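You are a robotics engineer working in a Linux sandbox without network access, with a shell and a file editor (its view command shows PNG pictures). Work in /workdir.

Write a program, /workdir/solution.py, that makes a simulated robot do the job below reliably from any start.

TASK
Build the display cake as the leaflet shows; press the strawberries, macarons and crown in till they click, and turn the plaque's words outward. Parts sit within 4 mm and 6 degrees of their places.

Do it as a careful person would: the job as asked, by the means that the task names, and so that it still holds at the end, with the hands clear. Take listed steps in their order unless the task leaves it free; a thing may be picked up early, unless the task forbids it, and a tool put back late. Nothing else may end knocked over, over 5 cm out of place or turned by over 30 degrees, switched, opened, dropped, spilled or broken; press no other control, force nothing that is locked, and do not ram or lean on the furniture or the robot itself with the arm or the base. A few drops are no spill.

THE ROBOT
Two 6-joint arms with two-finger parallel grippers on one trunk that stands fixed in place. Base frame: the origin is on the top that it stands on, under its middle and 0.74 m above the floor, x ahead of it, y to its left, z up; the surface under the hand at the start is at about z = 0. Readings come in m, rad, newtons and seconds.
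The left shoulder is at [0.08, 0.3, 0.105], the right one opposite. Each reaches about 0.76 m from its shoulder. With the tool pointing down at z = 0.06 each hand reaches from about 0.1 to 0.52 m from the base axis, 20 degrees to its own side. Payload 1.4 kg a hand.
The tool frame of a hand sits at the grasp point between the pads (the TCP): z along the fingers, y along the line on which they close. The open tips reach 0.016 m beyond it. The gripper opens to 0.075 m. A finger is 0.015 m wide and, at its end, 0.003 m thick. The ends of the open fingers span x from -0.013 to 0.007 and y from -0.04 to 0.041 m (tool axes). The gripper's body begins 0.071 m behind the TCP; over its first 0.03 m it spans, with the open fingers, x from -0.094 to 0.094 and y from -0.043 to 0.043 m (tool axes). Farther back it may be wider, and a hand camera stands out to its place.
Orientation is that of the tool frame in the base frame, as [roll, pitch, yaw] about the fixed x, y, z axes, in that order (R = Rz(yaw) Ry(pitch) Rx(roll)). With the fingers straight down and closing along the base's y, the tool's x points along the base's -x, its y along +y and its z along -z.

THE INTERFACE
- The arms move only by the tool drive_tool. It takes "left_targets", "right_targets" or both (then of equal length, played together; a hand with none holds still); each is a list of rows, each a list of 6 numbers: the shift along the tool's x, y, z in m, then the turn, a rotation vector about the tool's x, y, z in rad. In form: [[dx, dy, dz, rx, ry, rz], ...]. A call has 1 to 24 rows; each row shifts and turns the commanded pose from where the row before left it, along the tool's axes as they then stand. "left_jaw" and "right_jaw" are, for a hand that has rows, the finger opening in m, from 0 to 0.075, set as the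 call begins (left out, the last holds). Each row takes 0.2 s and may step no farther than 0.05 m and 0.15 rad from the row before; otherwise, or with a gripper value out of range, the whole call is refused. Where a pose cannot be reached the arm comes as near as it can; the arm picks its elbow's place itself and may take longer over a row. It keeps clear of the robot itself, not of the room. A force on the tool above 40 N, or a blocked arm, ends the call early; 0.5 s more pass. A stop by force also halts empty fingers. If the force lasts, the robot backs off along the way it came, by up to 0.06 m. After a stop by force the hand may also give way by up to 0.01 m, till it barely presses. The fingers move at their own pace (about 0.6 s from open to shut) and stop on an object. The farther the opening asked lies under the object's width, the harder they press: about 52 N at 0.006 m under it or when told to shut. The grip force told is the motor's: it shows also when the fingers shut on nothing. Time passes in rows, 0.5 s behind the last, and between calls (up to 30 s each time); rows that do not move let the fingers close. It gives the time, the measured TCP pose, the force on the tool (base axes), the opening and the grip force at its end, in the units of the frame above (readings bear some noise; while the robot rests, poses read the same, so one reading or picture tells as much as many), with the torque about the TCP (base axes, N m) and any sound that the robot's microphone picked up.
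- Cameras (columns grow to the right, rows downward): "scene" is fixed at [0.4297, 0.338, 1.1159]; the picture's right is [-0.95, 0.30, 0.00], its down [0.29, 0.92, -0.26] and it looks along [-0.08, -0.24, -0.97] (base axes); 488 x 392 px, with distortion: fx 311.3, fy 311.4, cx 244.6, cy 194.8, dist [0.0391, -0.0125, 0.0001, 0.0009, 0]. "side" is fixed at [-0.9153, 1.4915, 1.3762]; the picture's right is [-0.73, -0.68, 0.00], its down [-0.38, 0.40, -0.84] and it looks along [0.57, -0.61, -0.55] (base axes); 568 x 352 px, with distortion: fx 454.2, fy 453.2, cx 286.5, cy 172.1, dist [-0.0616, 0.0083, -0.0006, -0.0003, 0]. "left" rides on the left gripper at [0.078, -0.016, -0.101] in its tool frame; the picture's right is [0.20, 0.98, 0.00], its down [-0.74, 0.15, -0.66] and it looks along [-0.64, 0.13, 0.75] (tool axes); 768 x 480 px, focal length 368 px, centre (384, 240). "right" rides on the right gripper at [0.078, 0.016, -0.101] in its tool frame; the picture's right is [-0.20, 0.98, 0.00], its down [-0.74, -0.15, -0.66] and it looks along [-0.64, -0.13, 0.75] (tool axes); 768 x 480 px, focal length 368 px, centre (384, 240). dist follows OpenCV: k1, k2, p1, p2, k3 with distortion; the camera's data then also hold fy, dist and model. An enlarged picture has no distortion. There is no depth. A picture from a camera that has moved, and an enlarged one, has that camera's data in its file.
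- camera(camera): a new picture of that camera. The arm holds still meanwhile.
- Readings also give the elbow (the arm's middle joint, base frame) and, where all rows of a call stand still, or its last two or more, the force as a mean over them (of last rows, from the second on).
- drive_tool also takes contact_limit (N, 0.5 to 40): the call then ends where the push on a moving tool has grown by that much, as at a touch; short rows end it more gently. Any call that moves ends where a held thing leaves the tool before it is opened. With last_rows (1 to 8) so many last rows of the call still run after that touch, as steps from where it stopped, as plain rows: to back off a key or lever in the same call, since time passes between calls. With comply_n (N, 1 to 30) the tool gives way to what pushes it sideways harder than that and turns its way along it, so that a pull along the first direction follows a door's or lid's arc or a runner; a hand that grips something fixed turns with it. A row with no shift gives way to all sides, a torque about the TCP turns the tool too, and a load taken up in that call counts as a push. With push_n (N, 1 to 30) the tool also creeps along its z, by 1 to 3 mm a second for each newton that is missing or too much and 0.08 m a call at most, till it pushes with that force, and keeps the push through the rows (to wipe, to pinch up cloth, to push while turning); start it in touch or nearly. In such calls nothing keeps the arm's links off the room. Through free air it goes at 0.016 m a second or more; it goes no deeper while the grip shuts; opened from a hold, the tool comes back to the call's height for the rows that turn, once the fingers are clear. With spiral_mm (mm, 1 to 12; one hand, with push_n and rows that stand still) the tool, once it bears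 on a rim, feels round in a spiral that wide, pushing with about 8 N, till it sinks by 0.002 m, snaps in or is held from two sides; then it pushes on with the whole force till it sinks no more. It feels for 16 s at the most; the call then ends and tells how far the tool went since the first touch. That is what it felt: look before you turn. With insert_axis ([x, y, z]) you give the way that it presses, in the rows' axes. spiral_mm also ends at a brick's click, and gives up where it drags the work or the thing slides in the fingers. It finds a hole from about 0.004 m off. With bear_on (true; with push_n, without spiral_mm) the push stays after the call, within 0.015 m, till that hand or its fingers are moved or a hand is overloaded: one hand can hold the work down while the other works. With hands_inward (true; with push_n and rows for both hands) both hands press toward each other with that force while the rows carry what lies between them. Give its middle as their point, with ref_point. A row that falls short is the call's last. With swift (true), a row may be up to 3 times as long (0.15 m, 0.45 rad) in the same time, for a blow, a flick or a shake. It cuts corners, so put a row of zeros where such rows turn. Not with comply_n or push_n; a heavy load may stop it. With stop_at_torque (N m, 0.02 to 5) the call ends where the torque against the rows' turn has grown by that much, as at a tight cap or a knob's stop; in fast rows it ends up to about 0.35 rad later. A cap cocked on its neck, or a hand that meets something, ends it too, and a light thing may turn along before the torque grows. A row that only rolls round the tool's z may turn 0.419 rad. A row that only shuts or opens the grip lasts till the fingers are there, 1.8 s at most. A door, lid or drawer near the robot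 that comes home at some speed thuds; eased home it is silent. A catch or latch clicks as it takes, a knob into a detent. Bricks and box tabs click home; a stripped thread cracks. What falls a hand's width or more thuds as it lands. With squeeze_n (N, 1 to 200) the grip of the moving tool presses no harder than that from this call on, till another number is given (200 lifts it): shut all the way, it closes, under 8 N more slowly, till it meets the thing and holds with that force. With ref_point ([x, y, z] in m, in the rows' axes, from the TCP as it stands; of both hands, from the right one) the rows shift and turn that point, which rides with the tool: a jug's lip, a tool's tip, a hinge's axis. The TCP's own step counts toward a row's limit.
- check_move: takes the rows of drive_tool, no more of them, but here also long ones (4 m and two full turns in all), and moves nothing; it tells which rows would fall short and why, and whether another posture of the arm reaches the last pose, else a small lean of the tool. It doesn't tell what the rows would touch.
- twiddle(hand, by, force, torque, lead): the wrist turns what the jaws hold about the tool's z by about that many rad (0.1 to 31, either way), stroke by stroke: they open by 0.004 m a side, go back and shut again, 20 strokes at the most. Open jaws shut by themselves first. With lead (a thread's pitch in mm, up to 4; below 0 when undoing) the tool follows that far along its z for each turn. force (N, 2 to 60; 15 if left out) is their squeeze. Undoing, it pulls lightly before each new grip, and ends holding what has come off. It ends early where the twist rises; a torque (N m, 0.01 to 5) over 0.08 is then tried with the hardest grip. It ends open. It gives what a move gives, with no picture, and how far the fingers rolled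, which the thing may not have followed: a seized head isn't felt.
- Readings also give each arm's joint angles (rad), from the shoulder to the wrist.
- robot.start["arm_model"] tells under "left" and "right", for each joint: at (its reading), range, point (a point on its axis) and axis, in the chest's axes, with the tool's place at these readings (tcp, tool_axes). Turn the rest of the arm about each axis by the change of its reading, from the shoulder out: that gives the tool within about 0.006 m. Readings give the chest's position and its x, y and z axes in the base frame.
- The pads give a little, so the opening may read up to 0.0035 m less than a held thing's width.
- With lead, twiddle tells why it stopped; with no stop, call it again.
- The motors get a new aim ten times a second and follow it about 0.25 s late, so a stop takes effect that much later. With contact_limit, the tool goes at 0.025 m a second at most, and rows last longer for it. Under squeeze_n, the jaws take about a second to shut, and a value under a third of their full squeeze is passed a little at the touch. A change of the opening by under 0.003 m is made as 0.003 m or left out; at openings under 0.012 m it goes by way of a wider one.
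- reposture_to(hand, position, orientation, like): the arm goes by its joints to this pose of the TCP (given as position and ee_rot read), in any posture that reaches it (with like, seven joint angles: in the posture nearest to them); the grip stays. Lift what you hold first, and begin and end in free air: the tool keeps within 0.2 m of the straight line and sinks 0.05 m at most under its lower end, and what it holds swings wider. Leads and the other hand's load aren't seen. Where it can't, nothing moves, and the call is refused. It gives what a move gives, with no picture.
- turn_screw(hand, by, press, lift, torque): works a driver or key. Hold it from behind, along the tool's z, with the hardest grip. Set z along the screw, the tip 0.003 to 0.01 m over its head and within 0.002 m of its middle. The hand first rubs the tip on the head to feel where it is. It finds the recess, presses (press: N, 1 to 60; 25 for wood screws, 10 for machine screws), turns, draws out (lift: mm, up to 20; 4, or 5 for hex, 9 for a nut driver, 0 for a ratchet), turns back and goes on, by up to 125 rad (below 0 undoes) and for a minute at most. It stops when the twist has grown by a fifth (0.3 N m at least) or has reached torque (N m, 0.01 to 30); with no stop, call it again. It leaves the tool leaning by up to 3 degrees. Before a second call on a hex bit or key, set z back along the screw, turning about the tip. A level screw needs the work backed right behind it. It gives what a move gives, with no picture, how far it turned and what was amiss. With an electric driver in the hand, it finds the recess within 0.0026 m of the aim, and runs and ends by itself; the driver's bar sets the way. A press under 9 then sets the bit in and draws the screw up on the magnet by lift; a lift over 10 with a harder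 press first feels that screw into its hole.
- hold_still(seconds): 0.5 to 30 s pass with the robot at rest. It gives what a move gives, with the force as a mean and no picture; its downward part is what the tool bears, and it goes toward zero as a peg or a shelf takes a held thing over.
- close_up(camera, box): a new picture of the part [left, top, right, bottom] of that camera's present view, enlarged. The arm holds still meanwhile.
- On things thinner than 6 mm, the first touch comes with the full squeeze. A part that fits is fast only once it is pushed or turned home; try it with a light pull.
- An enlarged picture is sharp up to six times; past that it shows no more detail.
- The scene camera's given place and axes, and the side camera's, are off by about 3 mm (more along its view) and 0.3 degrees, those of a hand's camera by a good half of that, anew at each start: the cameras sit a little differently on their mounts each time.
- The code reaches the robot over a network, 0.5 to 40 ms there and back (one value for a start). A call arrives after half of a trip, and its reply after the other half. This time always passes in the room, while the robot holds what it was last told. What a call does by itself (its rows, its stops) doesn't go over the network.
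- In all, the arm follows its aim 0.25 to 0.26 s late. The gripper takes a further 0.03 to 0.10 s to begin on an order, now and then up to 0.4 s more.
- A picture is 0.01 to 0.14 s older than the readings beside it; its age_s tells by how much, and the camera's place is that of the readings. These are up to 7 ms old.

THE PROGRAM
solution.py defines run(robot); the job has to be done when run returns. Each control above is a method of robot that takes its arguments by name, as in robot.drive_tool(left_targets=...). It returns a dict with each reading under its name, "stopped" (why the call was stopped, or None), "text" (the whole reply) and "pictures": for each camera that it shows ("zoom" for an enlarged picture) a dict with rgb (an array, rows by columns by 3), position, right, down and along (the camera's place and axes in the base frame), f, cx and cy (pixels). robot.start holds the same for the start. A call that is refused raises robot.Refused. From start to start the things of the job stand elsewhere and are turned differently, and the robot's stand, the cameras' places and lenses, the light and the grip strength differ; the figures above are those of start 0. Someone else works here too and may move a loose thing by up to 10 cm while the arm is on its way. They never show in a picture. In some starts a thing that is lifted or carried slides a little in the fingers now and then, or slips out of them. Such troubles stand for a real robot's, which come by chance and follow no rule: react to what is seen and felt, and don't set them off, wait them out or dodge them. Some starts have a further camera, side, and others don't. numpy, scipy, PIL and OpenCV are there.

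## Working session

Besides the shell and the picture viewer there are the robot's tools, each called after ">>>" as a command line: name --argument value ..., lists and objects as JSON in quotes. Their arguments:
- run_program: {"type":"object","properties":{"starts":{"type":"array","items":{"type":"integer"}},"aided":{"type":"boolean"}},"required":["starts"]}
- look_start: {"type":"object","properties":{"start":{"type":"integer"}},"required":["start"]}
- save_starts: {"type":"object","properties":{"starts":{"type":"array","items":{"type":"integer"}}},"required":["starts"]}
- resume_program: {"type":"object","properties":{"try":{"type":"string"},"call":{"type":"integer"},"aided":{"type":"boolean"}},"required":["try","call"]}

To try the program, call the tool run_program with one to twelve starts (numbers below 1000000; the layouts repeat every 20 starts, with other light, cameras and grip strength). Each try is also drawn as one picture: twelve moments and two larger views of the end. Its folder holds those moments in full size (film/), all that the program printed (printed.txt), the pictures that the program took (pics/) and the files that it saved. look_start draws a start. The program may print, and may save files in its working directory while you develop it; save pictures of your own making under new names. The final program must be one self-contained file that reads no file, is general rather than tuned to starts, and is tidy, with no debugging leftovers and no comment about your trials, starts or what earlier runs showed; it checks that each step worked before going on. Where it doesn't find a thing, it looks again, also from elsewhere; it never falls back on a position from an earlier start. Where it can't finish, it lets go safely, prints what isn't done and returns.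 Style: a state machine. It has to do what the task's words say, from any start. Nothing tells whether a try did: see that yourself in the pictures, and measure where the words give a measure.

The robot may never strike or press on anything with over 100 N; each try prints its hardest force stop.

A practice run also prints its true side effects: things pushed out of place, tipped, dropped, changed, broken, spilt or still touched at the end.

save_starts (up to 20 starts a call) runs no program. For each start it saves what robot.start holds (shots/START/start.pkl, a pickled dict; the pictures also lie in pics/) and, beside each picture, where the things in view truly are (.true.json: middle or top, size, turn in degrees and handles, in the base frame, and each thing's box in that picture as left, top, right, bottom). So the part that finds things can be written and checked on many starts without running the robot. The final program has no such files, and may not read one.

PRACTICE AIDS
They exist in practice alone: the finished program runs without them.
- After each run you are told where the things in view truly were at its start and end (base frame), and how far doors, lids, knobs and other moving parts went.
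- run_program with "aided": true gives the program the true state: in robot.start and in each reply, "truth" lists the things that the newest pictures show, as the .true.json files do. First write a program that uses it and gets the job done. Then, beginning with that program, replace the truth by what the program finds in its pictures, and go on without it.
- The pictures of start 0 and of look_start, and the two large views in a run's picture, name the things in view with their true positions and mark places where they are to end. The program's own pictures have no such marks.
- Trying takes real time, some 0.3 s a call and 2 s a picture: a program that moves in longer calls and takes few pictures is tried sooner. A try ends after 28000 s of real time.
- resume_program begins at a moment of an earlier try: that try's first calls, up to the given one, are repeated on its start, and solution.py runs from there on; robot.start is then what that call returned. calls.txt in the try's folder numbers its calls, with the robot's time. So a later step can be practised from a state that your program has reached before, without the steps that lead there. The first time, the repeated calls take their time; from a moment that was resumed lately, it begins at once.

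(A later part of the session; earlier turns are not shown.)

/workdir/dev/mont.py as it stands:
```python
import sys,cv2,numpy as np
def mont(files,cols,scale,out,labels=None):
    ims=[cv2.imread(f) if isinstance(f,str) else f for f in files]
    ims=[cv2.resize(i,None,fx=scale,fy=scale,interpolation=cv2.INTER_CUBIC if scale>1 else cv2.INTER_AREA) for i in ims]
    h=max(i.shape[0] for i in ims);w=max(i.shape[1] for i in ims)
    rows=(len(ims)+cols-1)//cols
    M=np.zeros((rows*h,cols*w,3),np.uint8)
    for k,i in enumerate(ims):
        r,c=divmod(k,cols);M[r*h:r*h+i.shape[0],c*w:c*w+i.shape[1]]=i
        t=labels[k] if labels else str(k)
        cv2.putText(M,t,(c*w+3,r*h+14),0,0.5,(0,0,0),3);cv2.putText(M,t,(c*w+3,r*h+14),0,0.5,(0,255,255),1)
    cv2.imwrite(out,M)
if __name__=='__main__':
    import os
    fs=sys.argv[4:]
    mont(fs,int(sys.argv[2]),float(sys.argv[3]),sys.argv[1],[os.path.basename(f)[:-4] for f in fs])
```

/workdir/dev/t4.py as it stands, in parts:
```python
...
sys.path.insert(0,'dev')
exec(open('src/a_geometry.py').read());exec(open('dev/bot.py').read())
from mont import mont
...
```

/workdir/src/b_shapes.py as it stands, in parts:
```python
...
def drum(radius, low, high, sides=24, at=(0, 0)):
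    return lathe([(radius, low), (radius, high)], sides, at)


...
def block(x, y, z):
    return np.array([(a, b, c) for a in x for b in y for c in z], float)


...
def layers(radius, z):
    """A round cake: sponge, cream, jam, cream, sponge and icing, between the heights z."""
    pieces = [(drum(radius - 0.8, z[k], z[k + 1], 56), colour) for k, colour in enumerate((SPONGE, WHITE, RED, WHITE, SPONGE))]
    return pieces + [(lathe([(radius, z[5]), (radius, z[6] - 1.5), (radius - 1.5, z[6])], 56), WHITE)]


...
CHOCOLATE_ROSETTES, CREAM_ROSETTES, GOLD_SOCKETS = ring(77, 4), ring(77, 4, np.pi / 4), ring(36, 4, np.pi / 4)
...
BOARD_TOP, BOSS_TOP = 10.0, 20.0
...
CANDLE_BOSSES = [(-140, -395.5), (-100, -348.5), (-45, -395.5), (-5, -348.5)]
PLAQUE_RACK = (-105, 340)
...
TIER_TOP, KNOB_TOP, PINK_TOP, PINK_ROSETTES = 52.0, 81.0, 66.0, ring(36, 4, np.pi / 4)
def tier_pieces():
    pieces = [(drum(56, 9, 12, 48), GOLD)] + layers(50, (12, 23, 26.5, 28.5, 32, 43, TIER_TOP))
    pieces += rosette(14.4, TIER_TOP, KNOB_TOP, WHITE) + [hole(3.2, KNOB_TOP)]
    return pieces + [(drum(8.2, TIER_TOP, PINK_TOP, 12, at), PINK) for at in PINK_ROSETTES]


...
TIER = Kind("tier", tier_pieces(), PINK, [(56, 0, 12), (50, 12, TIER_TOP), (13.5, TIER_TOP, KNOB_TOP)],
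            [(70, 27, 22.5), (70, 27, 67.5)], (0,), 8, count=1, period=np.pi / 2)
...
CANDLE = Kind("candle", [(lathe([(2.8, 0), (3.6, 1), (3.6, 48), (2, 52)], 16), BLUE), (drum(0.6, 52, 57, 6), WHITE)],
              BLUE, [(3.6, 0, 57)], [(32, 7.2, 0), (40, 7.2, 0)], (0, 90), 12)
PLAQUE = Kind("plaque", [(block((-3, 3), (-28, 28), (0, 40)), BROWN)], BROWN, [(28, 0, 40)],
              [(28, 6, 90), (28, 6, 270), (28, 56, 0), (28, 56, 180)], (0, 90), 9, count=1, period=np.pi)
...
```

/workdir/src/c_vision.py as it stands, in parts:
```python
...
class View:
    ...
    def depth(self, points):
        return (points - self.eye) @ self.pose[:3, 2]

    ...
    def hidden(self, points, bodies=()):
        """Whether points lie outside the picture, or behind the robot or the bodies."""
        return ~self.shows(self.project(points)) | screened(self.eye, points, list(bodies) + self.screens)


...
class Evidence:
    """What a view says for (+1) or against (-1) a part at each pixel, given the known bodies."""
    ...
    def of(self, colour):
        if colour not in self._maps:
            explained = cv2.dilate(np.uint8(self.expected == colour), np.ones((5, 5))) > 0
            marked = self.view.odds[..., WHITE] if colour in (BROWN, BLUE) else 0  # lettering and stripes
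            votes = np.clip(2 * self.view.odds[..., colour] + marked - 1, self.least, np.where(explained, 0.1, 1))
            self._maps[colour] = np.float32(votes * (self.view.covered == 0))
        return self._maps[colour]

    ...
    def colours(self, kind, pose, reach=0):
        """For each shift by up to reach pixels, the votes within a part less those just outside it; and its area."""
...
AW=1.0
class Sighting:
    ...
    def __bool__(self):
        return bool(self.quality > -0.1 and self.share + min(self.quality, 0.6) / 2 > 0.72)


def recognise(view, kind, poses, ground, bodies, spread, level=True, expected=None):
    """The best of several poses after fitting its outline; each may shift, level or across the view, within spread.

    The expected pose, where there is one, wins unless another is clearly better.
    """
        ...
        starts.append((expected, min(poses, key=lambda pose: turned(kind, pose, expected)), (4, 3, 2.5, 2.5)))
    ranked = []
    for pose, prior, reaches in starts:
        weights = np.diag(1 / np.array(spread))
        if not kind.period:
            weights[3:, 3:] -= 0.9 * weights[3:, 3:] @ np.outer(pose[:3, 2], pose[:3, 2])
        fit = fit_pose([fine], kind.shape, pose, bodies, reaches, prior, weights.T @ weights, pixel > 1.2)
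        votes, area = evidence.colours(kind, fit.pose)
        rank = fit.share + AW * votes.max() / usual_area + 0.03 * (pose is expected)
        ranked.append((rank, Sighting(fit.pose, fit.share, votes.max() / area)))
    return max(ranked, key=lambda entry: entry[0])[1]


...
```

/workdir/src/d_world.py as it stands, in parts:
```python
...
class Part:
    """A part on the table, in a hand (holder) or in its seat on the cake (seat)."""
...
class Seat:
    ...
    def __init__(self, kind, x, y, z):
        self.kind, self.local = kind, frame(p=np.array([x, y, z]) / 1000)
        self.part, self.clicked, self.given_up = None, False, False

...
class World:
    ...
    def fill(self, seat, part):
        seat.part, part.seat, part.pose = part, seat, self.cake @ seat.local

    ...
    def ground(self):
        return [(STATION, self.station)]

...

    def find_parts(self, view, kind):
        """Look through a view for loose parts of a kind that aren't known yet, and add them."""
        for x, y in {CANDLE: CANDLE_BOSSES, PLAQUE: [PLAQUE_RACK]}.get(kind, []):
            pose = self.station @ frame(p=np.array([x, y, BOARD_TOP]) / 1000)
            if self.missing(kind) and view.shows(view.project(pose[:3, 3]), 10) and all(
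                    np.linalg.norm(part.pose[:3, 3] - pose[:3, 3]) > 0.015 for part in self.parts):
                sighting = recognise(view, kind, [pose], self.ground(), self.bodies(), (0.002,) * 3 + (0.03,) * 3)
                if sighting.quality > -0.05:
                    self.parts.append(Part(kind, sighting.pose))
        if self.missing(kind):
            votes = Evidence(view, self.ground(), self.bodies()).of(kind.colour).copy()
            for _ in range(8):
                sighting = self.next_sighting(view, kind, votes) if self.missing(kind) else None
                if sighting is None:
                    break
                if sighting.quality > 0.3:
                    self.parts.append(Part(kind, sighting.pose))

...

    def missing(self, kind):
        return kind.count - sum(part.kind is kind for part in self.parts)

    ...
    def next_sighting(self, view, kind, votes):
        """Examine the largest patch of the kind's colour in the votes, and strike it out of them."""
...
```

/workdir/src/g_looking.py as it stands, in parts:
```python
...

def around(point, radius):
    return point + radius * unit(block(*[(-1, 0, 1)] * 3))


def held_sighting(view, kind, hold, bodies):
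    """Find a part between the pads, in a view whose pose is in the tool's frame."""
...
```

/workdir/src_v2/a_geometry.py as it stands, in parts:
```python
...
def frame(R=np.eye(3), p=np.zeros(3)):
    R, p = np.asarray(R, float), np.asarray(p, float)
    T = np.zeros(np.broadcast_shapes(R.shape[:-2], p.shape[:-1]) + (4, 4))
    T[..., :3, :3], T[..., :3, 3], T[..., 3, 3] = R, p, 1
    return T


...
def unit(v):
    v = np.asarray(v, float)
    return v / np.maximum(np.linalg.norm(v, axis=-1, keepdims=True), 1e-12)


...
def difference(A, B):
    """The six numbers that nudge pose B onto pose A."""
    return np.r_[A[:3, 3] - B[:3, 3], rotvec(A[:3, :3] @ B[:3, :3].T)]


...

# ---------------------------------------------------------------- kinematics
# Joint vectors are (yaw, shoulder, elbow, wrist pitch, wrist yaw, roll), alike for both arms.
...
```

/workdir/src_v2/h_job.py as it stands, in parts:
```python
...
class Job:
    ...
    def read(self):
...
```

View /workdir/start0/pics/000_scene.png

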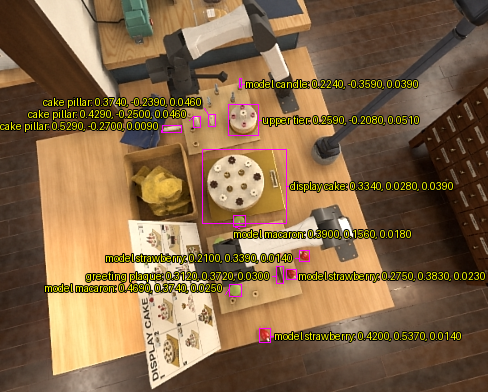

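```bash
cd /workdir && cat dev/t30.py dev/t28.py dev/t24.py dev/lib.py; ls runs; cat runs/012_start0/printed.txt | head -150
```

```text
# benchmark of the recogniser on dumps: python3 dev/t30.py RUN_DIR... [-k kind]
exec(open('dev/lib.py').read())
def tiltd(T): return np.degrees(angle_between(T[:3,2],UP))
def cases(run):
    c0=None
    for f in sorted(glob.glob(run+'/d*.pkl')):
        tag=f.split('_')[-2]
        if c0 is None:
            d=load(f);ck=[t for t in d['truth'] if 'display' in t['name']][0];c0=apply(d['bodies'][0][1],[-0.025,0,0.039])-ck['centre']
        if tag not in('look','held','offered'): continue
        d=load(f);k=d['kind'];tool=d['extra'].get('tool',np.eye(4));best=(9,None)
        L=[t for t in d['truth'] if k.name in t['name']]
        for P in (d['pose'],d['extra']['prior']):
            for t in L:
                e=np.linalg.norm(apply(tool@P,k.shape.centre)-c0-t['centre']);a=abs(tiltd(tool@P)-t['tilt'])
                if k.reversible: a=min(a,abs(180-tiltd(tool@P)-t['tilt']))
                m=max(e/0.005,a/5)
                if m<best[0]: best=(m,P)
        if best[0]<1: yield f.split('/')[-1][:-4],tag,d,best[1]
def world_of(d):
    w=World();w.station=d['station'];w.cake=d['bodies'][0][1];return w
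def run_case(tag,d,prior):
    k=d['kind'];v=d['view']
    if tag=='look':
        w=world_of(d);c=apply(d['extra']['prior'],k.shape.centre)
        bodies=[b for b in d['bodies'] if not(b[0] is k.shape and np.linalg.norm(apply(b[1],k.shape.centre)-c)<0.002)]
        return recognise(v,k,[prior]+w.resting_near(v,k,v.project(apply(prior,k.shape.centre))),w.ground(),bodies,resting(k),True,prior)
    tool=d['extra']['tool'];bodies=[(s,inverse(tool)@T) for s,T in d['bodies']]
    if tag=='held': return held_sighting(v,k,prior,bodies)
    return recognise(v,k,[prior],[],bodies+hand_bodies(inverse(tool)@d['extra']['holder'],d['extra']['width']),(0.004,)*3+(0.06,)*3,False,prior)
if __name__=='__main__':
    rng=np.random.default_rng(0);args=sys.argv[1:];kind=''
    if '-k' in args: kind=args.pop(args.index('-k')+1);args.remove('-k')
    t0=time.time();n=0;bad=0;SH={}
    for run in args:
        for name,tag,d,ref in cases(run):
            k=d['kind']
            if kind not in k.name: continue
            out=[];flag=False
            for trial in range(3):
                c=apply(ref,k.shape.centre)
                x=np.zeros(6) if not trial else rng.uniform(-1,1,6)*({'held':[.004,0,.004,0,.3,0],'offered':[.004]*3+[.08]*3,'look':[.005,.005,0,.1,.1,.2]}[tag])
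                prior=frame(turn(x[3:]),c+x[:3]-turn(x[3:])@c)@ref
                s=run_case(tag,d,prior);n+=1
                e=np.linalg.norm(apply(s.pose,k.shape.centre)-c)*1000;a=np.degrees(turned(k,s.pose,ref))
                if k.reversible: a=min(a,180-a)
                ok=e<3 and a<6;flag|=(not ok) or not s;bad+=(not ok) or not s
                if ok: SH.setdefault((k.name,tag),[]).append((s.share,s.quality))
                out.append('%s e%.1f a%.0f sh%.2f q%.2f'%('' if s else 'NONE',e,a,s.share,s.quality))
            if flag: print(name,' | '.join(out))
    print(n,'bad',bad,'%.2fs each'%((time.time()-t0)/n))
    for k,v in SH.items(): print(k,len(v),'share',np.percentile(np.array(v)[:,0],[0,20,50]).round(2),'q',np.percentile(np.array(v)[:,1],[0,20,50]).round(2))
# offline planning survey over the saved worlds
exec(open('dev/lib.py').read())
class FakeRobot:
    Refused=RuntimeError
    def __init__(s,n): s.start=pickle.load(open(f'shots/{n}/start.pkl','rb'))
W=pickle.load(open('dev/worlds.pkl','rb'));KN={k.name:k for k in KINDS}
def setup(s):
    job=Job(FakeRobot(s));w=job.world;w.station,w.cake,ps=W[s];w.parts=[Part(KN[n],P) for n,P in ps]
    for a in job.arms: a.read=a.command=np.array([1.55*SIDE[a.hand],-0.9,1.9,1.0,0,0])
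    for p in w.parts: p.words_known=True
    return job
def tilt(T): return round(float(np.degrees(angle_between(T[:3,2],UP))))
if __name__=='__main__':
  for s in map(int,sys.argv[1:]):
    job=setup(s);w=job.world;out=[];t=time.time()
    while True:
        st=job.choose()
        if st is State.REVIEW: break
        if st is State.SEARCH: ss=job.open_seats();out.append('NO %s %d/%d'%(ss[0].kind.name,len(ss),w.missing(ss[0].kind)));[setattr(x,'given_up',True) for x in ss];continue
        p=job.plan;arm,part=p.arm,p.part;arm.part,arm.hold,part.holder,arm.width=part,p.hold,arm,p.width-0.002;job.arm=arm;job.handovers=0
        txt='%s%d %s%.0f(%.0f)'%(part.kind.name[:2],tilt(part.pose),arm.hand[0].upper(),np.degrees(hold_angle(p.hold)),p.merit)
        job.look_at_hold=lambda a:True
        while True:
            st=job.inspect();p=job.plan
            if st is State.HAND_OVER:
                job.handovers+=1;arm.part=None;arm.width=0.075;arm=job.arm=p.arm;arm.part,arm.hold,part.holder,arm.width=part,p.hold,arm,p.width-0.002;txt+=' H%.0f(%.0f)'%(np.degrees(hold_angle(p.hold)),p.merit)
            else: break
        if st is State.PLACE: txt+=' P(%.0f)'%p.merit;seat=job.seat
        else: txt+=' SETDOWN';seat=job.empty_seats(part.kind)[0]
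        w.fill(seat,part);seat.clicked=True;part.holder=None;arm.part=None;arm.width=0.075
        if part.kind.clicks: txt+='p%.0f'%best_of(job.planner.press(a,seat) for a in job.arms).merit
        out.append(txt)
    print(s,'%.0fs'%(time.time()-t),' | '.join(out),flush=True)
import sys;a=sys.argv[1:];sys.argv.append('x')
exec(open('dev/t14.py').read())
ims=[];W={}
for s in (map(int,a) if a else ST):
    pics,tr=survey(s);w=World();w.station=ST[s];w.cake=SV[s][2];t=time.time()
    park=[arm_spheres(h,np.array([1.9*SIDE[h],-0.3,1.7,0.9,0,0]),0.075) for h in HANDS]
    for k in 'LRC':
        v=views[s][k];v.white=v.white*0.95
        for c,r in park: v.cover(c,r+0.008)
        for h in HANDS: v.cover(arm_base(h)+np.array([[0,0,0],[0,0,-0.06]]),[0.055]*2)
    for kind in (TIER,STRAWBERRY,MACARON,CANDLE,PLAQUE,CROWN,PILLAR):
        for k in ('RCL' if kind in(TIER,CANDLE,PILLAR) else 'LCR'): w.find_parts(views[s][k],kind)
    msg=[];E=[]
    for T in tr[1:]:
        P=[p for p in w.parts if p.kind.name in T['name']]
        if not P: msg.append('NONE '+T['name']);continue
        p=min(P,key=lambda p:np.linalg.norm(p.middle-T['centre']));e=(p.middle-T['centre'])*1000;tilt=np.degrees(angle_between(p.pose[:3,2],UP))
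        dt=min(abs(tilt-T['tilt']),abs(180-tilt-T['tilt']) if p.kind.reversible else 999);E.append(np.abs(np.r_[e,dt]))
        if np.linalg.norm(e)>6 or dt>15: msg.append(f"{p.kind.name} {e.round()} tilt {tilt:.0f}/{T['tilt']}")
    print(s,'%.1fs'%(time.time()-t),len(w.parts),np.median(E,0).round(1),'; '.join(msg))
    W[s]=(w.station,w.cake,[(p.kind.name,p.pose) for p in w.parts])
    if a:
        for k in 'LR': ims.append(draw(views[s][k],[(p.kind.shape,p.pose) for p in w.parts],scale=1.3))
if a: mont(ims,3,1,'view/a.png')
else: pickle.dump(W,open('dev/worlds.pkl','wb'))
import pickle,sys,glob,time
sys.path.insert(0,'/workdir/dev')
for _f in sorted(glob.glob('/workdir/src/*.py')): exec(compile(open(_f).read(),_f,'exec'))
from mont import mont
np.set_printoptions(precision=4,suppress=True,linewidth=200)
def draw(view,items,others=(),scale=1):
    im=np.ascontiguousarray(view.rgb[...,::-1]).astype('u1')
    if scale!=1: im=cv2.resize(im,None,fx=scale,fy=scale,interpolation=cv2.INTER_CUBIC)
    for shape,pose in items:
        pts,n,i,o=outline(view,shape,pose,others,shape.radius<0.1,1500)
        if not len(pts): continue
        px=view.project(apply(pose,pts));off,st=find_edges(view,px,n,i,o,3)
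        for p,of,s in zip(px,off,st):
            p=(p+0.5)*scale-0.5
            cv2.circle(im,(int(round(p[0])),int(round(p[1]))),1,(255,0,0) if s>0.15 and abs(of)<1.2 else (255,0,255),-1)
    return im
def survey(s): return pickle.load(open(f'/workdir/runs/{"005" if s<10 else "006"}_start{s}/survey.pkl','rb'))
def true_cake(tr): return frame(rot(2,np.radians(tr[0]['yaw']+90)),np.r_[tr[0]['centre'][:2],0])@frame(p=[0.025,0,0])
PAL=np.array([(255,255,255),(0,0,255),(0,200,0),(255,80,0),(255,120,255),(20,40,110),(0,190,255),(140,220,230),(150,170,170),(90,110,140),(40,40,40),(255,255,0)],'u1')
def labels(v): return PAL[v.odds.argmax(-1)]
def shapes():
    S={k.name:k.shape for k in KINDS};S.update(cake=CAKE,station=STATION,f0=FINGER_SHAPES[0],f1=FINGER_SHAPES[1],palm=PALM_SHAPE);return S
def load(path):
    if not path.endswith('.pkl'): path=glob.glob(path+'*.pkl')[0]
    d=pickle.load(open(path,'rb'));S=shapes()
    v=View(dict(rgb=d['rgb'],f=d['f'],cx=d['centre'][0]+0.5,cy=d['centre'][1]+0.5),d['pose'],d['white'],[(S[n],T@frame(p=[0,{'f0':.0015,'f1':-.0015}.get(n,0)*('012_' in path),0])) for n,T in d['screens']])
    v.covered=np.unpackbits(d['covered'])[:v.covered.size].reshape(v.covered.shape)
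    d['view']=v;d['bodies']=[(S[n],T) for n,T in d['bodies']]
    if d['items']: d['name'],d['pose']=d['items'][0];d['kind']={k.name:k for k in KINDS}.get(d['name'])
    return d
def bundle(make,x0,sx,obs,rounds=6,reaches=(6,4,3,2.5,2.5,2.5),verbose=True):
    """obs: list of [view,pose]; make(x)->pieces"""
    x=np.array(x0,float);sx=np.array(sx,float)
    for r in range(rounds):
        sh=Shape(make(x),0.0008);alt=[Shape(make(x+0.01*e),0.0008) for e in np.eye(len(x))]
        H=np.diag(1/sx**2);g=(np.array(x0)-x)/sx**2;shares=[]
        for o in obs:
            v=o[0];f=fit_pose([v],sh,o[1],reaches=(reaches[r],reaches[r]),creases=True,spread=(0.01,)*3+(0.2,)*3);o[1]=f.pose;shares.append(f.share)
            pts,n,i,out=outline(v,sh,o[1],(),True,900);W=apply(o[1],pts);px=v.project(W);off,st=find_edges(v,px,n,i,out,reaches[r])
            w=np.where(st>0.08,st,0)/(1+(off/(reaches[r]/2.5))**2)**2
            from scipy.spatial import cKDTree
            # derivative: move points with nearest hull vertices
            d,j=cKDTree(sh.points).query(pts,2);wt=1/(d+1e-5);wt/=wt.sum(1,keepdims=True)
            Jx=np.stack([np.sum((v.project(apply(o[1],pts+np.einsum('nk,nkc->nc',wt,(a.points-sh.points)[j])))-px)*n,1)/0.01 for a in alt],1)
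            Jp=np.stack([np.sum((v.project(apply(nudged(o[1],e*1e-5),pts))-px)*n,1)/1e-5 for e in np.eye(6)],1)
            A=Jp.T@(Jp*w[:,None])+np.diag([1e4]*3+[25]*3);B=Jx.T@(Jp*w[:,None]);K=B@np.linalg.inv(A)
            H+=Jx.T@(Jx*w[:,None])-K@B.T;g+=Jx.T@(w*off)-K@(Jp.T@(w*off))
        x=x+np.linalg.solve(H,g)
        if verbose and r in(0,rounds-1): print(x.round(2),np.round(shares,2))
    print('sd',np.sqrt(np.diag(np.linalg.inv(H))).round(2))
    return x,Shape(make(x),0.0008)
002_start8
003_start8
004_start8
005_start0
005_start1
005_start2
005_start3
005_start4
005_start5
005_start6
005_start7
005_start8
005_start9
006_start10
006_start11
006_start12
006_start13
006_start14
006_start15
006_start16
006_start17
006_start18
006_start19
007_start0
007_start4
007_start8
008_start8
009_start12
009_start18
010_start0
011_start0
012_start0
[   9] survey {} cake [361.8  15.6] tilts st107 st95 st109 st89 ma0 ma1 ma1 ma158 ca0 ca0 ca1 ca0 pl1 cr0 pi90 pi0 pi1 pi2
[   9] CALIBRATE
[  96] calib left [ -3.   8.  -2.  28.  22.  36.  10. -14.  -0.  -6. -16.   0.  -1.  -0.   1.  -0.   0.] [0.7 0.6 0.5 0.4 0.8 0.3] [253.1 229.9 197. ]
[ 147] calib right [ -5.  -3.  -2. -85.  15.  39. -16. -12.   0.  -9.  -8.  -1.   0.   1.  -0.   0.   0.] [0.3 0.6 0.5 0.3 0.2 0.5] [221.8 206.4 172.3]
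[ 147] PICK left strawberry tilt 89 at [301. 286.  25.] merit -6.8 angle -60 w 30 tool tilt 29 cpu 1.1
[ 159] d004_look_strawberry q 0.60 sh 0.79 moved [ 0.7 -1.4 -2.8] turned 19 TRUE err [-1.2 -1.  -1.7] tilt 107/107
[ 161] d005_look_strawberry q 0.65 sh 0.83 moved [ 1.2  0.3 -2.2] turned 8 TRUE err [ 0.  -0.7 -3.9] tilt 115/107
[ 166]    take True w 28.2 F [-1.3 -1.6 -0.3] shift [0.2 0.7 0.2]
[ 168] d006_held_strawberry w 28.2 q 0.68 sh 0.94 moved [ 1.3 -0.2 -3.7] angle -110->-103 side -3.8 TRUE err [-1.5 -1.1 -0.5] tilt 107/107
[ 168] HAND_OVER right  merit -5.4 angle 20 w 30 tool tilt 89 cpu 0.9
[ 180] d007_offered_strawberry w 27.9 q 0.47 sh 0.83 moved [-0.2  1.2  0.6] angle 20->20 side -0.9 TRUE err [-0.5  0.4  1.1] tilt 74/74
[ 185]    take True w 28.2 F [-0.2  0.7  1. ] shift [-0.6  0.4  0.2]
[ 188] d008_held_strawberry w 28.2 q 0.65 sh 0.90 moved [-0.5  0.5 -0.9] angle 20->20 side 0.4 TRUE err [-1.   0.5  1.5] tilt 74/74
[ 188] PLACE right seat 2 merit -1.2 angle 20 w 30 tool tilt 20 cpu 0.3
[ 198] d009_seat sh 0.87 n 188 [-0.4  0.1 -0.  -0.5  0.3  1.2]
[ 198] d010_held_strawberry w 28.2 q 0.64 sh 0.84 moved [ 0.5 -0.1  0.1] angle 20->20 side 0.4 TRUE err [-1.4 -0.   0.7] tilt 0/1
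[ 204]    bear False 3N 1.5, 8N 1.1, 2N 1.4
[ 204]    lower True [  0.3   0.5   1.4   1.  -11.3  -5.2]
[ 207]    >> heard: snap
[ 212]    bear False 2N 1.4, 11N 1.0, 15N 0.5, 18N -0.9*, 23N -3.7, 27N -6.6, 30N -6.9, 2N 0.2
[ 215] d011_check_strawberry True sh 0.87 [ 0.4  0.5 -0.  -4.7 18.  14. ] nominal TRUE err [-0.8  0.5 -0.5] tilt 0/0
[ 215] PRESS
[ 217] d012_seat sh 0.89 n 167 [ 0.3  0.3  0.  -1.2  0.   2.4]
[ 229]    bear False 2N 1.5, 10N 1.0, 12N 0.6, 18N 0.3, 22N 0.0, 26N -4.1, 29N -5.3, 1N 1.4
[ 232] d013_check_strawberry True sh 0.80 [ 1.6  1.1 -2.5  4.  19.6 -2.7] nominal TRUE err [-0.8  0.5 -0.5] tilt 0/0
[ 232] PRESS
[ 233] d014_seat sh 0.87 n 155 [ 0.1  0.1  0.1 -1.3  0.3  1.2]
[ 246]    bear False 2N 1.9, 14N 1.0, 15N 0.5, 22N 0.4, 23N -0.9, 28N -5.0, 31N -5.3, 5N 1.5
[ 248] d015_check_strawberry True sh 0.78 [ 1.8  0.9 -2.5 -8.   9.9 -4.4] nominal TRUE err [-0.8  0.5 -0.5] tilt 0/0
[ 248] PRESS
[ 250] d016_seat sh 0.88 n 169 [ 0.7 -0.3 -0.1 -0.8 -0.6  3. ]
[ 262]    bear False 3N 1.6, 9N 0.8, 13N 0.4, 18N 0.3, 22N -0.4, 25N -3.3, 29N -5.3, 1N 1.5
[ 265] d017_check_strawberry True sh 0.75 [  1.9   1.   -2.4 -17.3  20.2  -7.5] nominal TRUE err [-0.8  0.5 -0.5] tilt 0/0
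[ 265] PRESS
[ 265] PICK left strawberry tilt 107 at [421. 528.  14.] merit -8.4 angle 100 w 30 tool tilt 7 cpu 0.9
[ 277] d018_look_strawberry q 0.74 sh 0.94 moved [-1.1 -0.2 -2. ] turned 1 TRUE err [-3.1  0.  -1.8] tilt 107/107
[ 282]    take True w 27.9 F [-2.  -2.2  0. ] shift [-0.6  0.9 -0.1]
[ 284] d019_held_strawberry w 27.9 q 0.60 sh 0.87 moved [0.1 0.2 0.4] angle 100->100 side 0.3 TRUE err [-3.  -0.8 -1.5] tilt 107/107
[ 284] SET_DOWN
[ 298] PICK left strawberry tilt 109 at [212. 329.  14.] merit -9.0 angle -110 w 30 tool tilt 5 cpu 0.6
[ 305] d020_look_strawberry q 0.68 sh 0.88 moved [-2.4 -0.5 -0.1] turned 2 TRUE err [-3.5 -1.3 -0.2] tilt 108/107
[ 309]    take True w 27.9 F [0.7 1.  2.5] shift [-0.4  0.2 -0.5]
[ 311] d021_held_strawberry w 27.9 q 0.67 sh 0.78 moved [-1.4  0.3  1. ] angle -110->-115 side 2.1 TRUE err [-2.6 -1.1 -1.8] tilt 113/107
[ 311] HAND_OVER right  merit -6.4 angle 20 w 30 tool tilt 103 cpu 1.1
[ 325] d022_offered_strawberry w 27.9 q 0.45 sh 0.80 moved [-0.7  4.2  0.5] angle 20->20 side 5.8 TRUE err [-1.6  0.6  1.9] tilt 83/84
[ 329]    take True w 27.9 F [-3.  -1.4  0.8] shift [ 1.1 -0.7  0. ]
[ 332] d023_held_strawberry w 27.9 q 0.66 sh 0.84 moved [ 0.7  0.3 -1.4] angle 20->20 side 0.8 TRUE err [-1.8  0.2  0.5] tilt 83/84
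[ 332] PLACE right seat 3 merit -1.7 angle 20 w 30 tool tilt 20 cpu 0.3
[ 342] d024_seat sh 0.85 n 117 [-0.2  0.1 -0.  -1.7  1.5  3.9]
[ 342] d025_held_strawberry w 27.9 q 0.61 sh 0.87 moved [-0.1 -0.3  0.1] angle 20->20 side 0.8 TRUE err [-0.8  1.1 -0.7] tilt 0/1
[ 349]    bear False 3N 1.6, 6N 1.4, 2N 1.6
[ 349]    lower True [-0.4  0.6  1.6  6.6 -8.8  5.2]
[ 353]    >> heard: snap
[ 356]    bear False 2N 1.6, 8N 0.6, 12N 0.0, 17N -0.6, 20N -3.3*, 25N -7.2, 28N -8.3, 0N 0.1
[ 360] d026_check_strawberry True sh 0.90 [ 0.1  1.5  0.6 -5.   9.8 12.3] nominal TRUE err [-0.7  0.4 -0.5] tilt 0/0
[ 360] PRESS
[ 362] d027_seat sh 0.95 n 126 [ 0.5 -0.6 -0.3 -0.9  1.   0.7]
[ 375]    bear False 2N 1.0, 6N -0.4, 10N -0.9, 16N -1.4, 21N -3.3, 24N -8.5, 30N -8.7, -1N 0.7
[ 378] d028_check_strawberry True sh 0.84 [  1.1   0.4  -0.1 -11.7   7.   -2.7] nominal TRUE err [-0.7  0.4 -0.5] tilt 0/0
[ 378] PRESS
[ 379] d029_seat sh 0.94 n 127 [ 0.7 -0.4  0.1 -1.6  1.4  0.2]
[ 392]    bear False 3N 1.0, 9N -0.1, 15N -1.0, 18N -1.4, 21N -2.9, 25N -7.3, 28N -8.5, 1N 0.8
[ 394] d030_check_strawberry True sh 0.85 [  1.2   0.3  -0.2 -12.3   8.   -1.8] nominal TRUE err [-0.7  0.4 -0.5] tilt 0/0
[ 394] PRESS
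[ 396] d031_seat sh 0.94 n 124 [ 0.5 -0.7 -0.1 -1.8  1.2 -1.2]
[ 409]    bear False 1N 4.8, 8N -0.4, 13N -1.0, 19N -1.4, 22N -3.6, 26N -8.2, 30N -8.8, 2N 0.6
[ 411] d032_check_strawberry True sh 0.84 [  1.5  -0.4  -0.3 -11.8   9.6  -0.2] nominal TRUE err [-0.7  0.4 -0.5] tilt 0/0
[ 411] PRESS
[ 411] PICK left strawberry tilt 95 at [276. 372.  24.] merit -9.2 angle -100 w 30 tool tilt 5 cpu 0.6
[ 423] d033_look_strawberry q 0.51 sh 0.78 moved [-0.7 -0.7 -0.3] turned 11 TRUE err [-2.8 -2.1  0.3] tilt 106/106
[ 427]    take True w 28.2 F [-0.7 -1.7  0.1] shift [0.9 0.4 0.3]
[ 429] d034_held_strawberry w 28.2 q 0.61 sh 0.79 moved [-2.5  0.4  1.8] angle -110->-116 side 0.9 TRUE err [-3.2  0.  -2.2] tilt 113/107
[ 429] HAND_OVER right  merit -6.9 angle 20 w 30 tool tilt 103 cpu 0.9
[ 441] d035_offered_strawberry w 27.9 q 0.43 sh 0.83 moved [-0.8  4.2  0.5] angle 20->21 side 6.1 TRUE err [-1.2  0.8  1.2] tilt 82/83
[ 446]    take True w 27.9 F [ 2.9  0.8 -0.7] shift [ 0.7 -1.  -0.4]
[ 448] d036_held_strawberry w 27.9 q 0.67 sh 0.87 moved [ 0.6  0.1 -0.7] angle 20->20 side -0.0 TRUE err [-1.2  0.5  0.3] tilt 82/82
[ 448] PLACE right seat 1 merit -2.0 angle 20 w 30 tool tilt 20 cpu 0.3
[ 458] d037_seat sh 0.89 n 129 [ 0.4  0.2 -0.2 -4.3  0.6  3.5]
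[ 458] d038_held_strawberry w 27.9 q 0.61 sh 0.91 moved [-0.1  0.2  0.5] angle 20->20 side -0.1 TRUE err [-0.5  0.5 -0.5] tilt 1/0
[ 465]    bear False 2N 1.1, 5N 0.5, 3N 1.1
[ 465]    lower True [ 0.4 -0.2  1.1  8.3  2.6 10.3]
[ 468]    >> heard: snap
[ 473]    bear False 3N 1.1, 7N -0.2, 13N -0.7, 18N -2.3*, 20N -3.6, 25N -8.0, 30N -9.8, 0N -0.4
[ 476] d039_check_strawberry True sh 0.92 [ 1.1  1.   0.5 -4.8  6.5 -0.4] nominal TRUE err [-1.7  0.6 -0.5] tilt 0/0
[ 476] PRESS
[ 488] d040_seat sh 0.89 n 152 [-0.2 -0.  -0.   1.  -1.3  0. ]
[ 501]    bear False 1N 2.5, 6N 0.3, 12N -0.7, 15N -1.2, 18N -1.9, 23N -3.3, 24N -7.1, 1N 1.0
[ 503] d041_check_strawberry True sh 0.79 [ 0.7 -0.5 -0.8  6.5  9.1 -0.2] nominal TRUE err [-1.7  0.6 -0.5] tilt 0/0
[ 503] PRESS
[ 505] d042_seat sh 0.91 n 160 [ 0.   0.2 -0.1 -0.   0.4  0.6]
[ 517]    bear False 3N 1.2, 7N 0.2, 11N -0.6, 14N -1.3, 20N -1.8, 24N -3.9, 25N -7.4, 3N 1.0
[ 520] d043_check_strawberry True sh 0.79 [ 0.5 -0.4 -1.   8.2  7.7 -1.3] nominal TRUE err [-1.7  0.6 -0.5] tilt 0/0
[ 520] PRESS
[ 522] d044_seat sh 0.89 n 166 [-0.4 -0.2 -0.4 -0.1 -0.8 -1.4]
[ 534]    bear False 2N 1.4, 11N 0.1, 11N -0.6, 16N -1.4, 21N -1.9, 23N -4.6, 26N -7.3, 3N 0.8
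[ 537] d045_check_strawberry True sh 0.80 [ 0.5 -0.6 -0.8  8.6  8.4 -0.9] nominal TRUE err [-1.7  0.6 -0.5] tilt 0/0
[ 537] PRESS
[ 537] PICK left strawberry tilt 106 at [327. 467.  15.] merit -11.5 angle 100 w 30 tool tilt 6 cpu 0.2
[ 544] d046_look_strawberry q 0.75 sh 0.88 moved [-0.2 -1.5 -2.1] turned 1 TRUE err [ 10.5 389.7 -78.3] tilt 107/0
[ 550]    take True w 27.9 F [ 0.1  0.4 -0.6] shift [1.2 1.6 0.8]
[ 551] d047_held_strawberry w 27.9 q 0.59 sh 0.88 moved [ 1.5 -0.2 -1.3] angle 100->100 side 0.8 TRUE err [  9.9 385.7 -35.1] tilt 109/0
[ 551] SET_DOWN
[ 559] PICK left strawberry tilt 106 at [347. 465.  15.] merit -14.5 angle 100 w 30 tool tilt 6 cpu 0.2
[ 560] d048_look_strawberry q 0.74 sh 0.87 moved [-0.5  0.7 -1.7] turned 1 TRUE err [ 30.2 390.5 -77.8] tilt 107/0
[ 566]    take True w 27.9 F [3.  3.2 1.5] shift [ 0.2 -1.2 -0.7]
[ 567] d049_held_strawberry w 27.9 q 0.59 sh 0.93 moved [ 0.1 -0.  -1.4] angle 100->100 side -0.0 TRUE err [ 29.3 389.6 -32.9] tilt 107/0
[ 567] SET_DOWN
[ 576] PICK left strawberry tilt 106 at [347. 465.  15.] merit -17.5 angle 100 w 30 tool tilt 6 cpu 0.3
[ 578] d050_look_strawberry q 0.74 sh 0.87 moved [-0.5  1.1 -1.8] turned 1 TRUE err [ 30.2 390.9 -78. ] tilt 107/0
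[ 584]    take True w 27.9 F [-0.4 -0.5 -0.1] shift [-0.5 -0.3 -0.1]
[ 585] d051_held_strawberry w 27.9 q 0.59 sh 0.90 moved [ 1.1 -0.2 -1.3] angle 100->100 side 0.5 TRUE err [ 32.2 389.8 -32.4] tilt 108/0
[ 585] SET_DOWN
[ 594] PICK left strawberry tilt 106 at [347. 465.  15.] merit -20.5 angle 100 w 30 tool tilt 6 cpu 0.2
[ 595] d052_look_strawberry q 0.75 sh 0.89 moved [ 0.2  0.4 -1.9] turned 1 TRUE err [ 30.9 390.2 -78.1] tilt 107/0
[ 599]    take True w 28.2 F [1.1 0.3 1.7] shift [-0.3 -0.6 -1.2]
[ 601] d053_held_strawberry w 28.2 q 0.56 sh 0.90 moved [-1.2  0.  -1.8] angle 100->100 side 0.9 TRUE err [ 30.7 392.  -33. ] tilt 107/0
[ 601] SET_DOWN
[ 609] PICK left strawberry tilt 106 at [347. 465.  15.] merit -23.5 angle 100 w 30 tool tilt 6 cpu 0.3
[ 611] d054_look_strawberry q 0.73 sh 0.85 moved [-2.7  2.3 -2.6] turned 2 TRUE err [ 27.9 392.1 -78.8] tilt 107/0
[ 616]    take True w 28.2 F [ 1.4  2.1 -0.6] shift [-0.1 -0.4  0.1]
[ 618] d055_held_strawberry w 28.2 q 0.59 sh 0.92 moved [-0.   0.  -4.6] angle 100->100 side -0.6 TRUE err [ 28.5 390.7 -28.7] tilt 108/0
[ 618] SET_DOWN
[ 626] SEARCH
[ 629] resurvey () {} cake [361.6  15.6] tilts st106 ma0 ma1 ma1 ma158 ca0 ca0 ca1 ca0 pl1 cr0 pi90 pi0 pi1 pi2
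[ 629] SEARCH
[ 629] resurvey ('side',) {} cake [361.6  15.6] tilts st106 ma0 ma1 ma1 ma158 ca0 ca0 ca1 ca0 pl1 cr0 pi90 pi0 pi1 pi2
[ 629] SEARCH
[ 629] SEARCH
[ 629] resurvey () {} cake [361.6  15.6] tilts st106 ma0 ma1 ma1 ma158 ca0 ca0 ca1 ca0 pl1 cr0 pi90 pi0 pi1 pi2
[ 629] SEARCH
[ 629] PICK left macaron tilt 1 at [478. 204.  25.] merit -1.1 angle 10 w 38 tool tilt 11 cpu 1.0
[ 638] d065_look_macaron q 0.76 sh 0.69 moved [-2.   0.2  2.9] turned 1 TRUE err [82.5 57.1 10.2] tilt 1/156
[ 644]    take True w 37.1 F [ 2.  -1.  -0.7] shift [ 0.   0.2 -0.1]
[ 645] d066_held_macaron w 37.1 q 0.63 sh 0.64 moved [-0.1  0.2 -0.2] angle 10->10 side -0.7 TRUE err [82.4 57.  54.3] tilt 1/156
[ 645] PLACE left seat 5 merit -0.6 angle 10 w 39 tool tilt 10 cpu 0.3
[ 649] d067_seat sh 0.87 n 113 [-0.2 -0.2 -0.  -1.5  2.2 -1. ]
[ 649] d068_held_macaron w 37.1 q 0.56 sh 0.63 moved [ 0.2 -0.4  0.2] angle 10->10 side -0.9 TRUE err [-1.3 -0.1 -0.1] tilt 1/1
[ 654]    bear False 5N 1.6, 8N 0.6, 3N 1.3
[ 654]    lower True [ 0.1  0.1  1.3  0.6 -8.2 -5.2]
[ 657]    >> heard: snap
[ 662]    bear False 3N 1.3, 12N 0.1, 16N -0.7, 19N -2.1*, 24N -3.5, 26N -8.0, 30N -8.8, 6N 0.4
[ 665] d069_check_macaron True sh 0.76 [-1.2 -0.5  2.  -7.  -0.5 -2.6] nominal TRUE err [-1.1  0.5  0. ] tilt 0/0
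[ 665] PRESS
[ 667] d070_seat sh 0.90 n 117 [-0.4  0.  -0.1 -2.1  2.6  0.4]
[ 679]    bear False 0N 1.3, 10N 0.4, 10N -0.7, 18N -1.5, 21N -2.2, 23N -3.6, 27N -7.5, 1N 1.4
[ 682] d071_check_macaron True sh 0.77 [-0.9  0.7  1.5 -0.3 -8.7 12.8] nominal TRUE err [-1.1  0.5  0. ] tilt 0/0
[ 682] PRESS
[ 684] d072_seat sh 0.91 n 119 [-0.3 -0.   0.  -1.6  2.1  0.2]
[ 696]    bear False 2N 1.6, 10N 0.3, 11N -0.4, 16N -1.2, 21N -1.9, 24N -4.0, 24N -7.6, 0N 1.3
[ 698] d073_check_macaron True sh 0.75 [-1.1  0.1  2.   1.8 -6.4 16.9] nominal TRUE err [-1.1  0.5  0. ] tilt 0/0
```

```bash
cd /workdir && python3 - <<'E'
import re
p='src/c_vision.py';s=open(p).read()
s=s.replace("AW=1.0\n\n\n","")
s=s.replace("rank = fit.share + AW * votes.max() / usual_area + 0.03 * (pose is expected)","rank = fit.share * (1 + 1.3 * votes.max() / usual_area) + 0.03 * (pose is expected)")
open(p,'w').write(s)
p='src/d_world.py';s=open(p).read()
a=s.index("    def find_parts(self, view, kind):");b=s.index("    def missing(self, kind):")
s=s[:a]+'''    def find_in_racks(self, views):
        """Add the thin parts, which show little from above, wherever no view speaks against one in its rack."""
        for kind, (x, y) in [(CANDLE, at) for at in CANDLE_BOSSES] + [(PLAQUE, PLAQUE_RACK)]:
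            part = Part(kind, self.station @ frame(p=np.array([x, y, BOARD_TOP]) / 1000))
            if not any(self.contradicts(view, part, 0.6) for view in views):
                self.parts.append(part)

    def find_parts(self, view, kind):
        """Look through a view for parts of a kind that aren't known yet, in the seats tried and loose, and add them."""
        for seat in self.seats:
            if seat.kind is kind and seat.tried and seat.part is None and self.missing(kind):
                if self.in_seat(view, seat):
                    self.parts.append(Part(kind, None))
                    self.fill(seat, self.parts[-1])
        if self.missing(kind):
            votes = Evidence(view, self.ground(), self.bodies()).of(kind.colour).copy()
            for _ in range(8):
                sighting = self.next_sighting(view, kind, votes) if self.missing(kind) else None
                if sighting is None:
                    break
                if sighting.distinct:
                    self.parts.append(Part(kind, sighting.pose))

    def in_seat(self, view, seat):
        """Whether a view shows a part upright in a seat."""
        kind, pose = seat.kind, self.cake @ seat.local
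        sighting = recognise(view, kind, [pose], self.ground(), self.bodies(seat.part), (0.002,) * 3 + (0.04,) * 3, False, pose)
        off = difference(sighting.pose, pose) if sighting else np.ones(6)
        return np.linalg.norm(off[:3]) < 0.005 and np.linalg.norm(off[3:5]) < 0.12

    def contradicts(self, view, part, strength=0.3):
        """Whether a view shows that a part isn't where it is thought to be."""
        kind, bodies = part.kind, self.bodies(part)
        if view.depth(part.middle) < 0.05 or view.hidden(around(part.middle, kind.shape.radius / 2), bodies).mean() > 0.4:
            return False
        window = view.window(part.middle, 1.25 * kind.shape.radius + 0.004, 90)
        votes, area = Evidence(window, self.ground(), bodies).colours(kind, part.pose, 3)
        return votes.max() < -strength * area

'''+s[b:]
s=s.replace("""        if sighting.quality > 0.3:
            votes[""","""        if sighting.distinct:
            votes[""")
s=s.replace("self.part, self.clicked, self.given_up = None, False, False","self.part, self.clicked, self.tried, self.given_up = None, False, False, False")
open(p,'w').write(s)
p='src/c_vision.py';s=open(p).read()
s=s.replace('''        return bool(self.quality > -0.1 and self.share + min(self.quality, 0.6) / 2 > 0.72)
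''','''        return bool(self.quality > -0.1 and self.share + min(self.quality, 0.6) / 2 > 0.72)

    @property
    def distinct(self):
        """Whether it is good enough for a part that wasn't expected there."""
        return self.quality > 0.3 and self.share + min(self.quality, 0.6) > 0.85
''')
open(p,'w').write(s)
p='src/g_looking.py';s=open(p).read()
s=s.replace('''def around(point, radius):
    return point + radius * unit(block(*[(-1, 0, 1)] * 3))


''','')
open(p,'w').write(s)
p='src/a_geometry.py';s=open(p).read()
s=s.replace('''# ---------------------------------------------------------------- kinematics''','''def around(point, radius):
    return point + radius * unit(list(itertools.product((-1, 0, 1), repeat=3)))


# ---------------------------------------------------------------- kinematics''')
open(p,'w').write(s)
p='dev/t24.py';s=open(p).read()
s=s.replace("    for kind in (TIER,STRAW","    w.find_in_racks([views[s][k] for k in 'LR'])\n    if w.missing(CANDLE)+w.missing(PLAQUE): print('rack miss',w.missing(CANDLE),w.missing(PLAQUE))\n    for kind in (TIER,STRAW")
open(p,'w').write(s)
E
(python3 dev/t30.py runs/012_start0 > /tmp/t30.txt 2>&1 &) ; python3 dev/t24.py; cat /tmp/t30.txt
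```

```text
0 7.3s 19 [0.8 0.8 0.5 0.6] tier [-2. -5. -5.] tilt 0/0; macaron [ 1.  0. -1.] tilt 32/0
1 30.7s 17 [0.2 0.3 0.5 0.2] 
2 8.6s 19 [0.5 0.5 0.5 0.2] tier [ 2. -5. -5.] tilt 0/0
3 7.9s 19 [0.3 0.3 0.5 0.2] pillar [  2.  -0. -10.] tilt 1/0
4 7.8s 19 [0.7 0.6 0.5 0.7] macaron [ 2.  3. -1.] tilt 36/0
5 5.1s 19 [0.6 0.3 0.5 0.6] tier [ 1. -4. -5.] tilt 0/0
6 4.2s 19 [0.5 0.4 1.3 0.3] pillar [ 0.  1. -6.] tilt 88/87; pillar [  3.   0. -10.] tilt 1/0; pillar [  1.  -2. -10.] tilt 0/0; macaron [ 4.  4. -1.] tilt 34/0; macaron [ 4.  5. -1.] tilt 35/0
7 3.9s 19 [0.3 0.7 0.5 1.3] macaron [-2.  7. -3.] tilt 36/0
8 4.2s 19 [0.4 0.3 0.5 0.5] strawberry [-2. -1.  1.] tilt 90/107; strawberry [-2. -1.  1.] tilt 91/107
9 7.1s 14 [3.2 1.8 1.3 1.9] pillar [-70.   2. -26.] tilt 87/0; pillar [-40. 220. -26.] tilt 87/0; pillar [-69. 161. -26.] tilt 87/0; pillar [ 37. 283.  11.] tilt 87/90; NONE upper tier; macaron [ 11.  18. -12.] tilt 2/0; strawberry [-6. -2.  2.] tilt 108/106
10 5.0s 18 [0.5 0.5 0.5 0.8] tier [ 0. -3. -5.] tilt 0/0
11 3.6s 19 [0.7 0.6 0.5 0.7] macaron [-0. -0. -4.] tilt 31/160; strawberry [-2. -2.  2.] tilt 91/106
12 4.0s 19 [0.7 0.5 0.5 1.4] strawberry [-1. -1.  2.] tilt 91/106
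13 3.8s 19 [0.5 0.3 0.5 1.1] macaron [-2.  5. -1.] tilt 36/0
15 4.0s 19 [0.8 0.6 0.5 0.2] strawberry [-3.  0.  2.] tilt 90/106; macaron [-1.  4.  2.] tilt 4/38
16 3.7s 19 [0.2 0.3 0.5 0.4] pillar [  0.   1. -10.] tilt 0/0; strawberry [-1. -1.  1.] tilt 87/107
17 4.0s 19 [0.9 0.5 0.5 2.7] macaron [ 0.  5. -1.] tilt 38/0; macaron [ 2.  5. -3.] tilt 34/0
18 3.9s 19 [0.3 0.6 0.5 0.5] tier [-4.  1. -5.] tilt 0/0; strawberry [0. 1. 2.] tilt 91/106; macaron [ 1.  6. -3.] tilt 35/0
19 4.3s 19 [0.6 0.3 1.3 0.9] pillar [ -2.   2. -10.] tilt 1/0; macaron [ 0.  7. -4.] tilt 39/0; macaron [-2.  4. -1.] tilt 36/0
d005_look_strawberry  e2.9 a7 sh0.92 q0.74 |  e2.9 a7 sh0.91 q0.73 |  e2.6 a8 sh0.91 q0.72
d021_held_strawberry  e1.0 a12 sh0.80 q0.73 |  e1.7 a8 sh0.80 q0.75 |  e1.5 a7 sh0.79 q0.75
d034_held_strawberry  e3.7 a5 sh0.85 q0.68 |  e2.5 a10 sh0.86 q0.65 |  e2.7 a10 sh0.84 q0.66
d100_offered_macaron  e4.9 a2 sh0.98 q0.94 |  e5.0 a3 sh0.96 q0.94 |  e4.8 a3 sh0.96 q0.94
d122_held_macaron  e0.9 a9 sh0.94 q0.91 |  e1.3 a14 sh0.93 q0.91 |  e0.9 a11 sh0.96 q0.91
d168_held_pillar NONE e0.6 a0 sh0.78 q-0.16 | NONE e0.9 a0 sh0.69 q-0.17 | NONE e0.9 a1 sh0.66 q-0.16
d173_held_pillar  e0.5 a1 sh0.80 q-0.04 | NONE e2.6 a2 sh0.63 q-0.03 |  e0.1 a1 sh0.77 q-0.04
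d187_held_pillar NONE e1.0 a0 sh0.67 q-0.07 | NONE e18.7 a39 sh0.34 q0.48 | NONE e20.7 a47 sh0.38 q0.51
138 bad 22 0.46s each
('strawberry', 'look') 12 share [0.83 0.88 0.92] q [0.6  0.61 0.69]
('strawberry', 'held') 24 share [0.84 0.85 0.89] q [0.63 0.63 0.68]
('strawberry', 'offered') 9 share [0.88 0.89 0.91] q [0.47 0.48 0.5 ]
('macaron', 'held') 24 share [0.72 0.74 0.76] q [0.34 0.48 0.77]
('macaron', 'look') 15 share [0.66 0.76 0.81] q [0.63 0.67 0.81]
('pillar', 'look') 12 share [0.93 0.94 0.95] q [0.68 0.7  0.8 ]
('pillar', 'held') 22 share [0.63 0.77 0.87] q [-0.17 -0.04  0.32]
('pillar', 'offered') 3 share [0.89 0.9  0.91] q [0.1 0.1 0.1]
```

```bash
cd /workdir && python3 - <<'E'
p='src/b_shapes.py';s=open(p).read()
s=s.replace("""    pieces = [(drum(56, 9, 12, 48), GOLD)] + layers(50, (12, 23, 26.5, 28.5, 32, 43, TIER_TOP))
""","""    pieces = [(drum(8, 0, 9, 12, at), GOLD) for at in GOLD_SOCKETS] + [(drum(56, 9, 12, 48), GOLD)]
    pieces += layers(50, (12, 23, 26.5, 28.5, 32, 43, TIER_TOP))
""")
open(p,'w').write(s)
E
cat dev/t33.py; python3 dev/t33.py 3:pillar 6:pillar 16:pillar 19:pillar 0:tier 0:macaron
```

```text
import sys;a=sys.argv[1:];sys.argv.append('x')
exec(open('dev/t14.py').read())
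W=pickle.load(open('dev/worlds.pkl','rb'));KN={k.name:k for k in KINDS};ims=[]
for it in a:
    s,name=it.split(':');s=int(s);pics,tr=survey(s);v=views[s]['R' if name in('pillar','candle','tier') else 'L']
    P=[P for n,P in W[s][2] if n==name];k=KN[name]
    T=[t for t in tr if name in t['name']]
    e=[min(np.linalg.norm(apply(p,k.shape.centre)-t['centre']) for p in P) for t in T];t=T[int(np.argmax(e))]
    w=v.window(np.array(t['centre']),0.045,300);im=draw(w,[(k.shape,p) for p in P]);ims+= [im,labels(w)]
    print(it,v.f/v.depth(np.array(t['centre']))/1000,v.white.round())
mont(ims,6,0.85,'view/a.png')
3:pillar 0.8460441811091003 [222. 201. 170.]
6:pillar 0.8284634090262506 [244. 230. 194.]
16:pillar 0.8596402279025346 [225. 209. 179.]
19:pillar 0.8447772528759545 [233. 219. 196.]
0:tier 0.8765779790734183 [225. 201. 168.]
0:macaron 0.8081277787272778 [225. 201. 168.]
```

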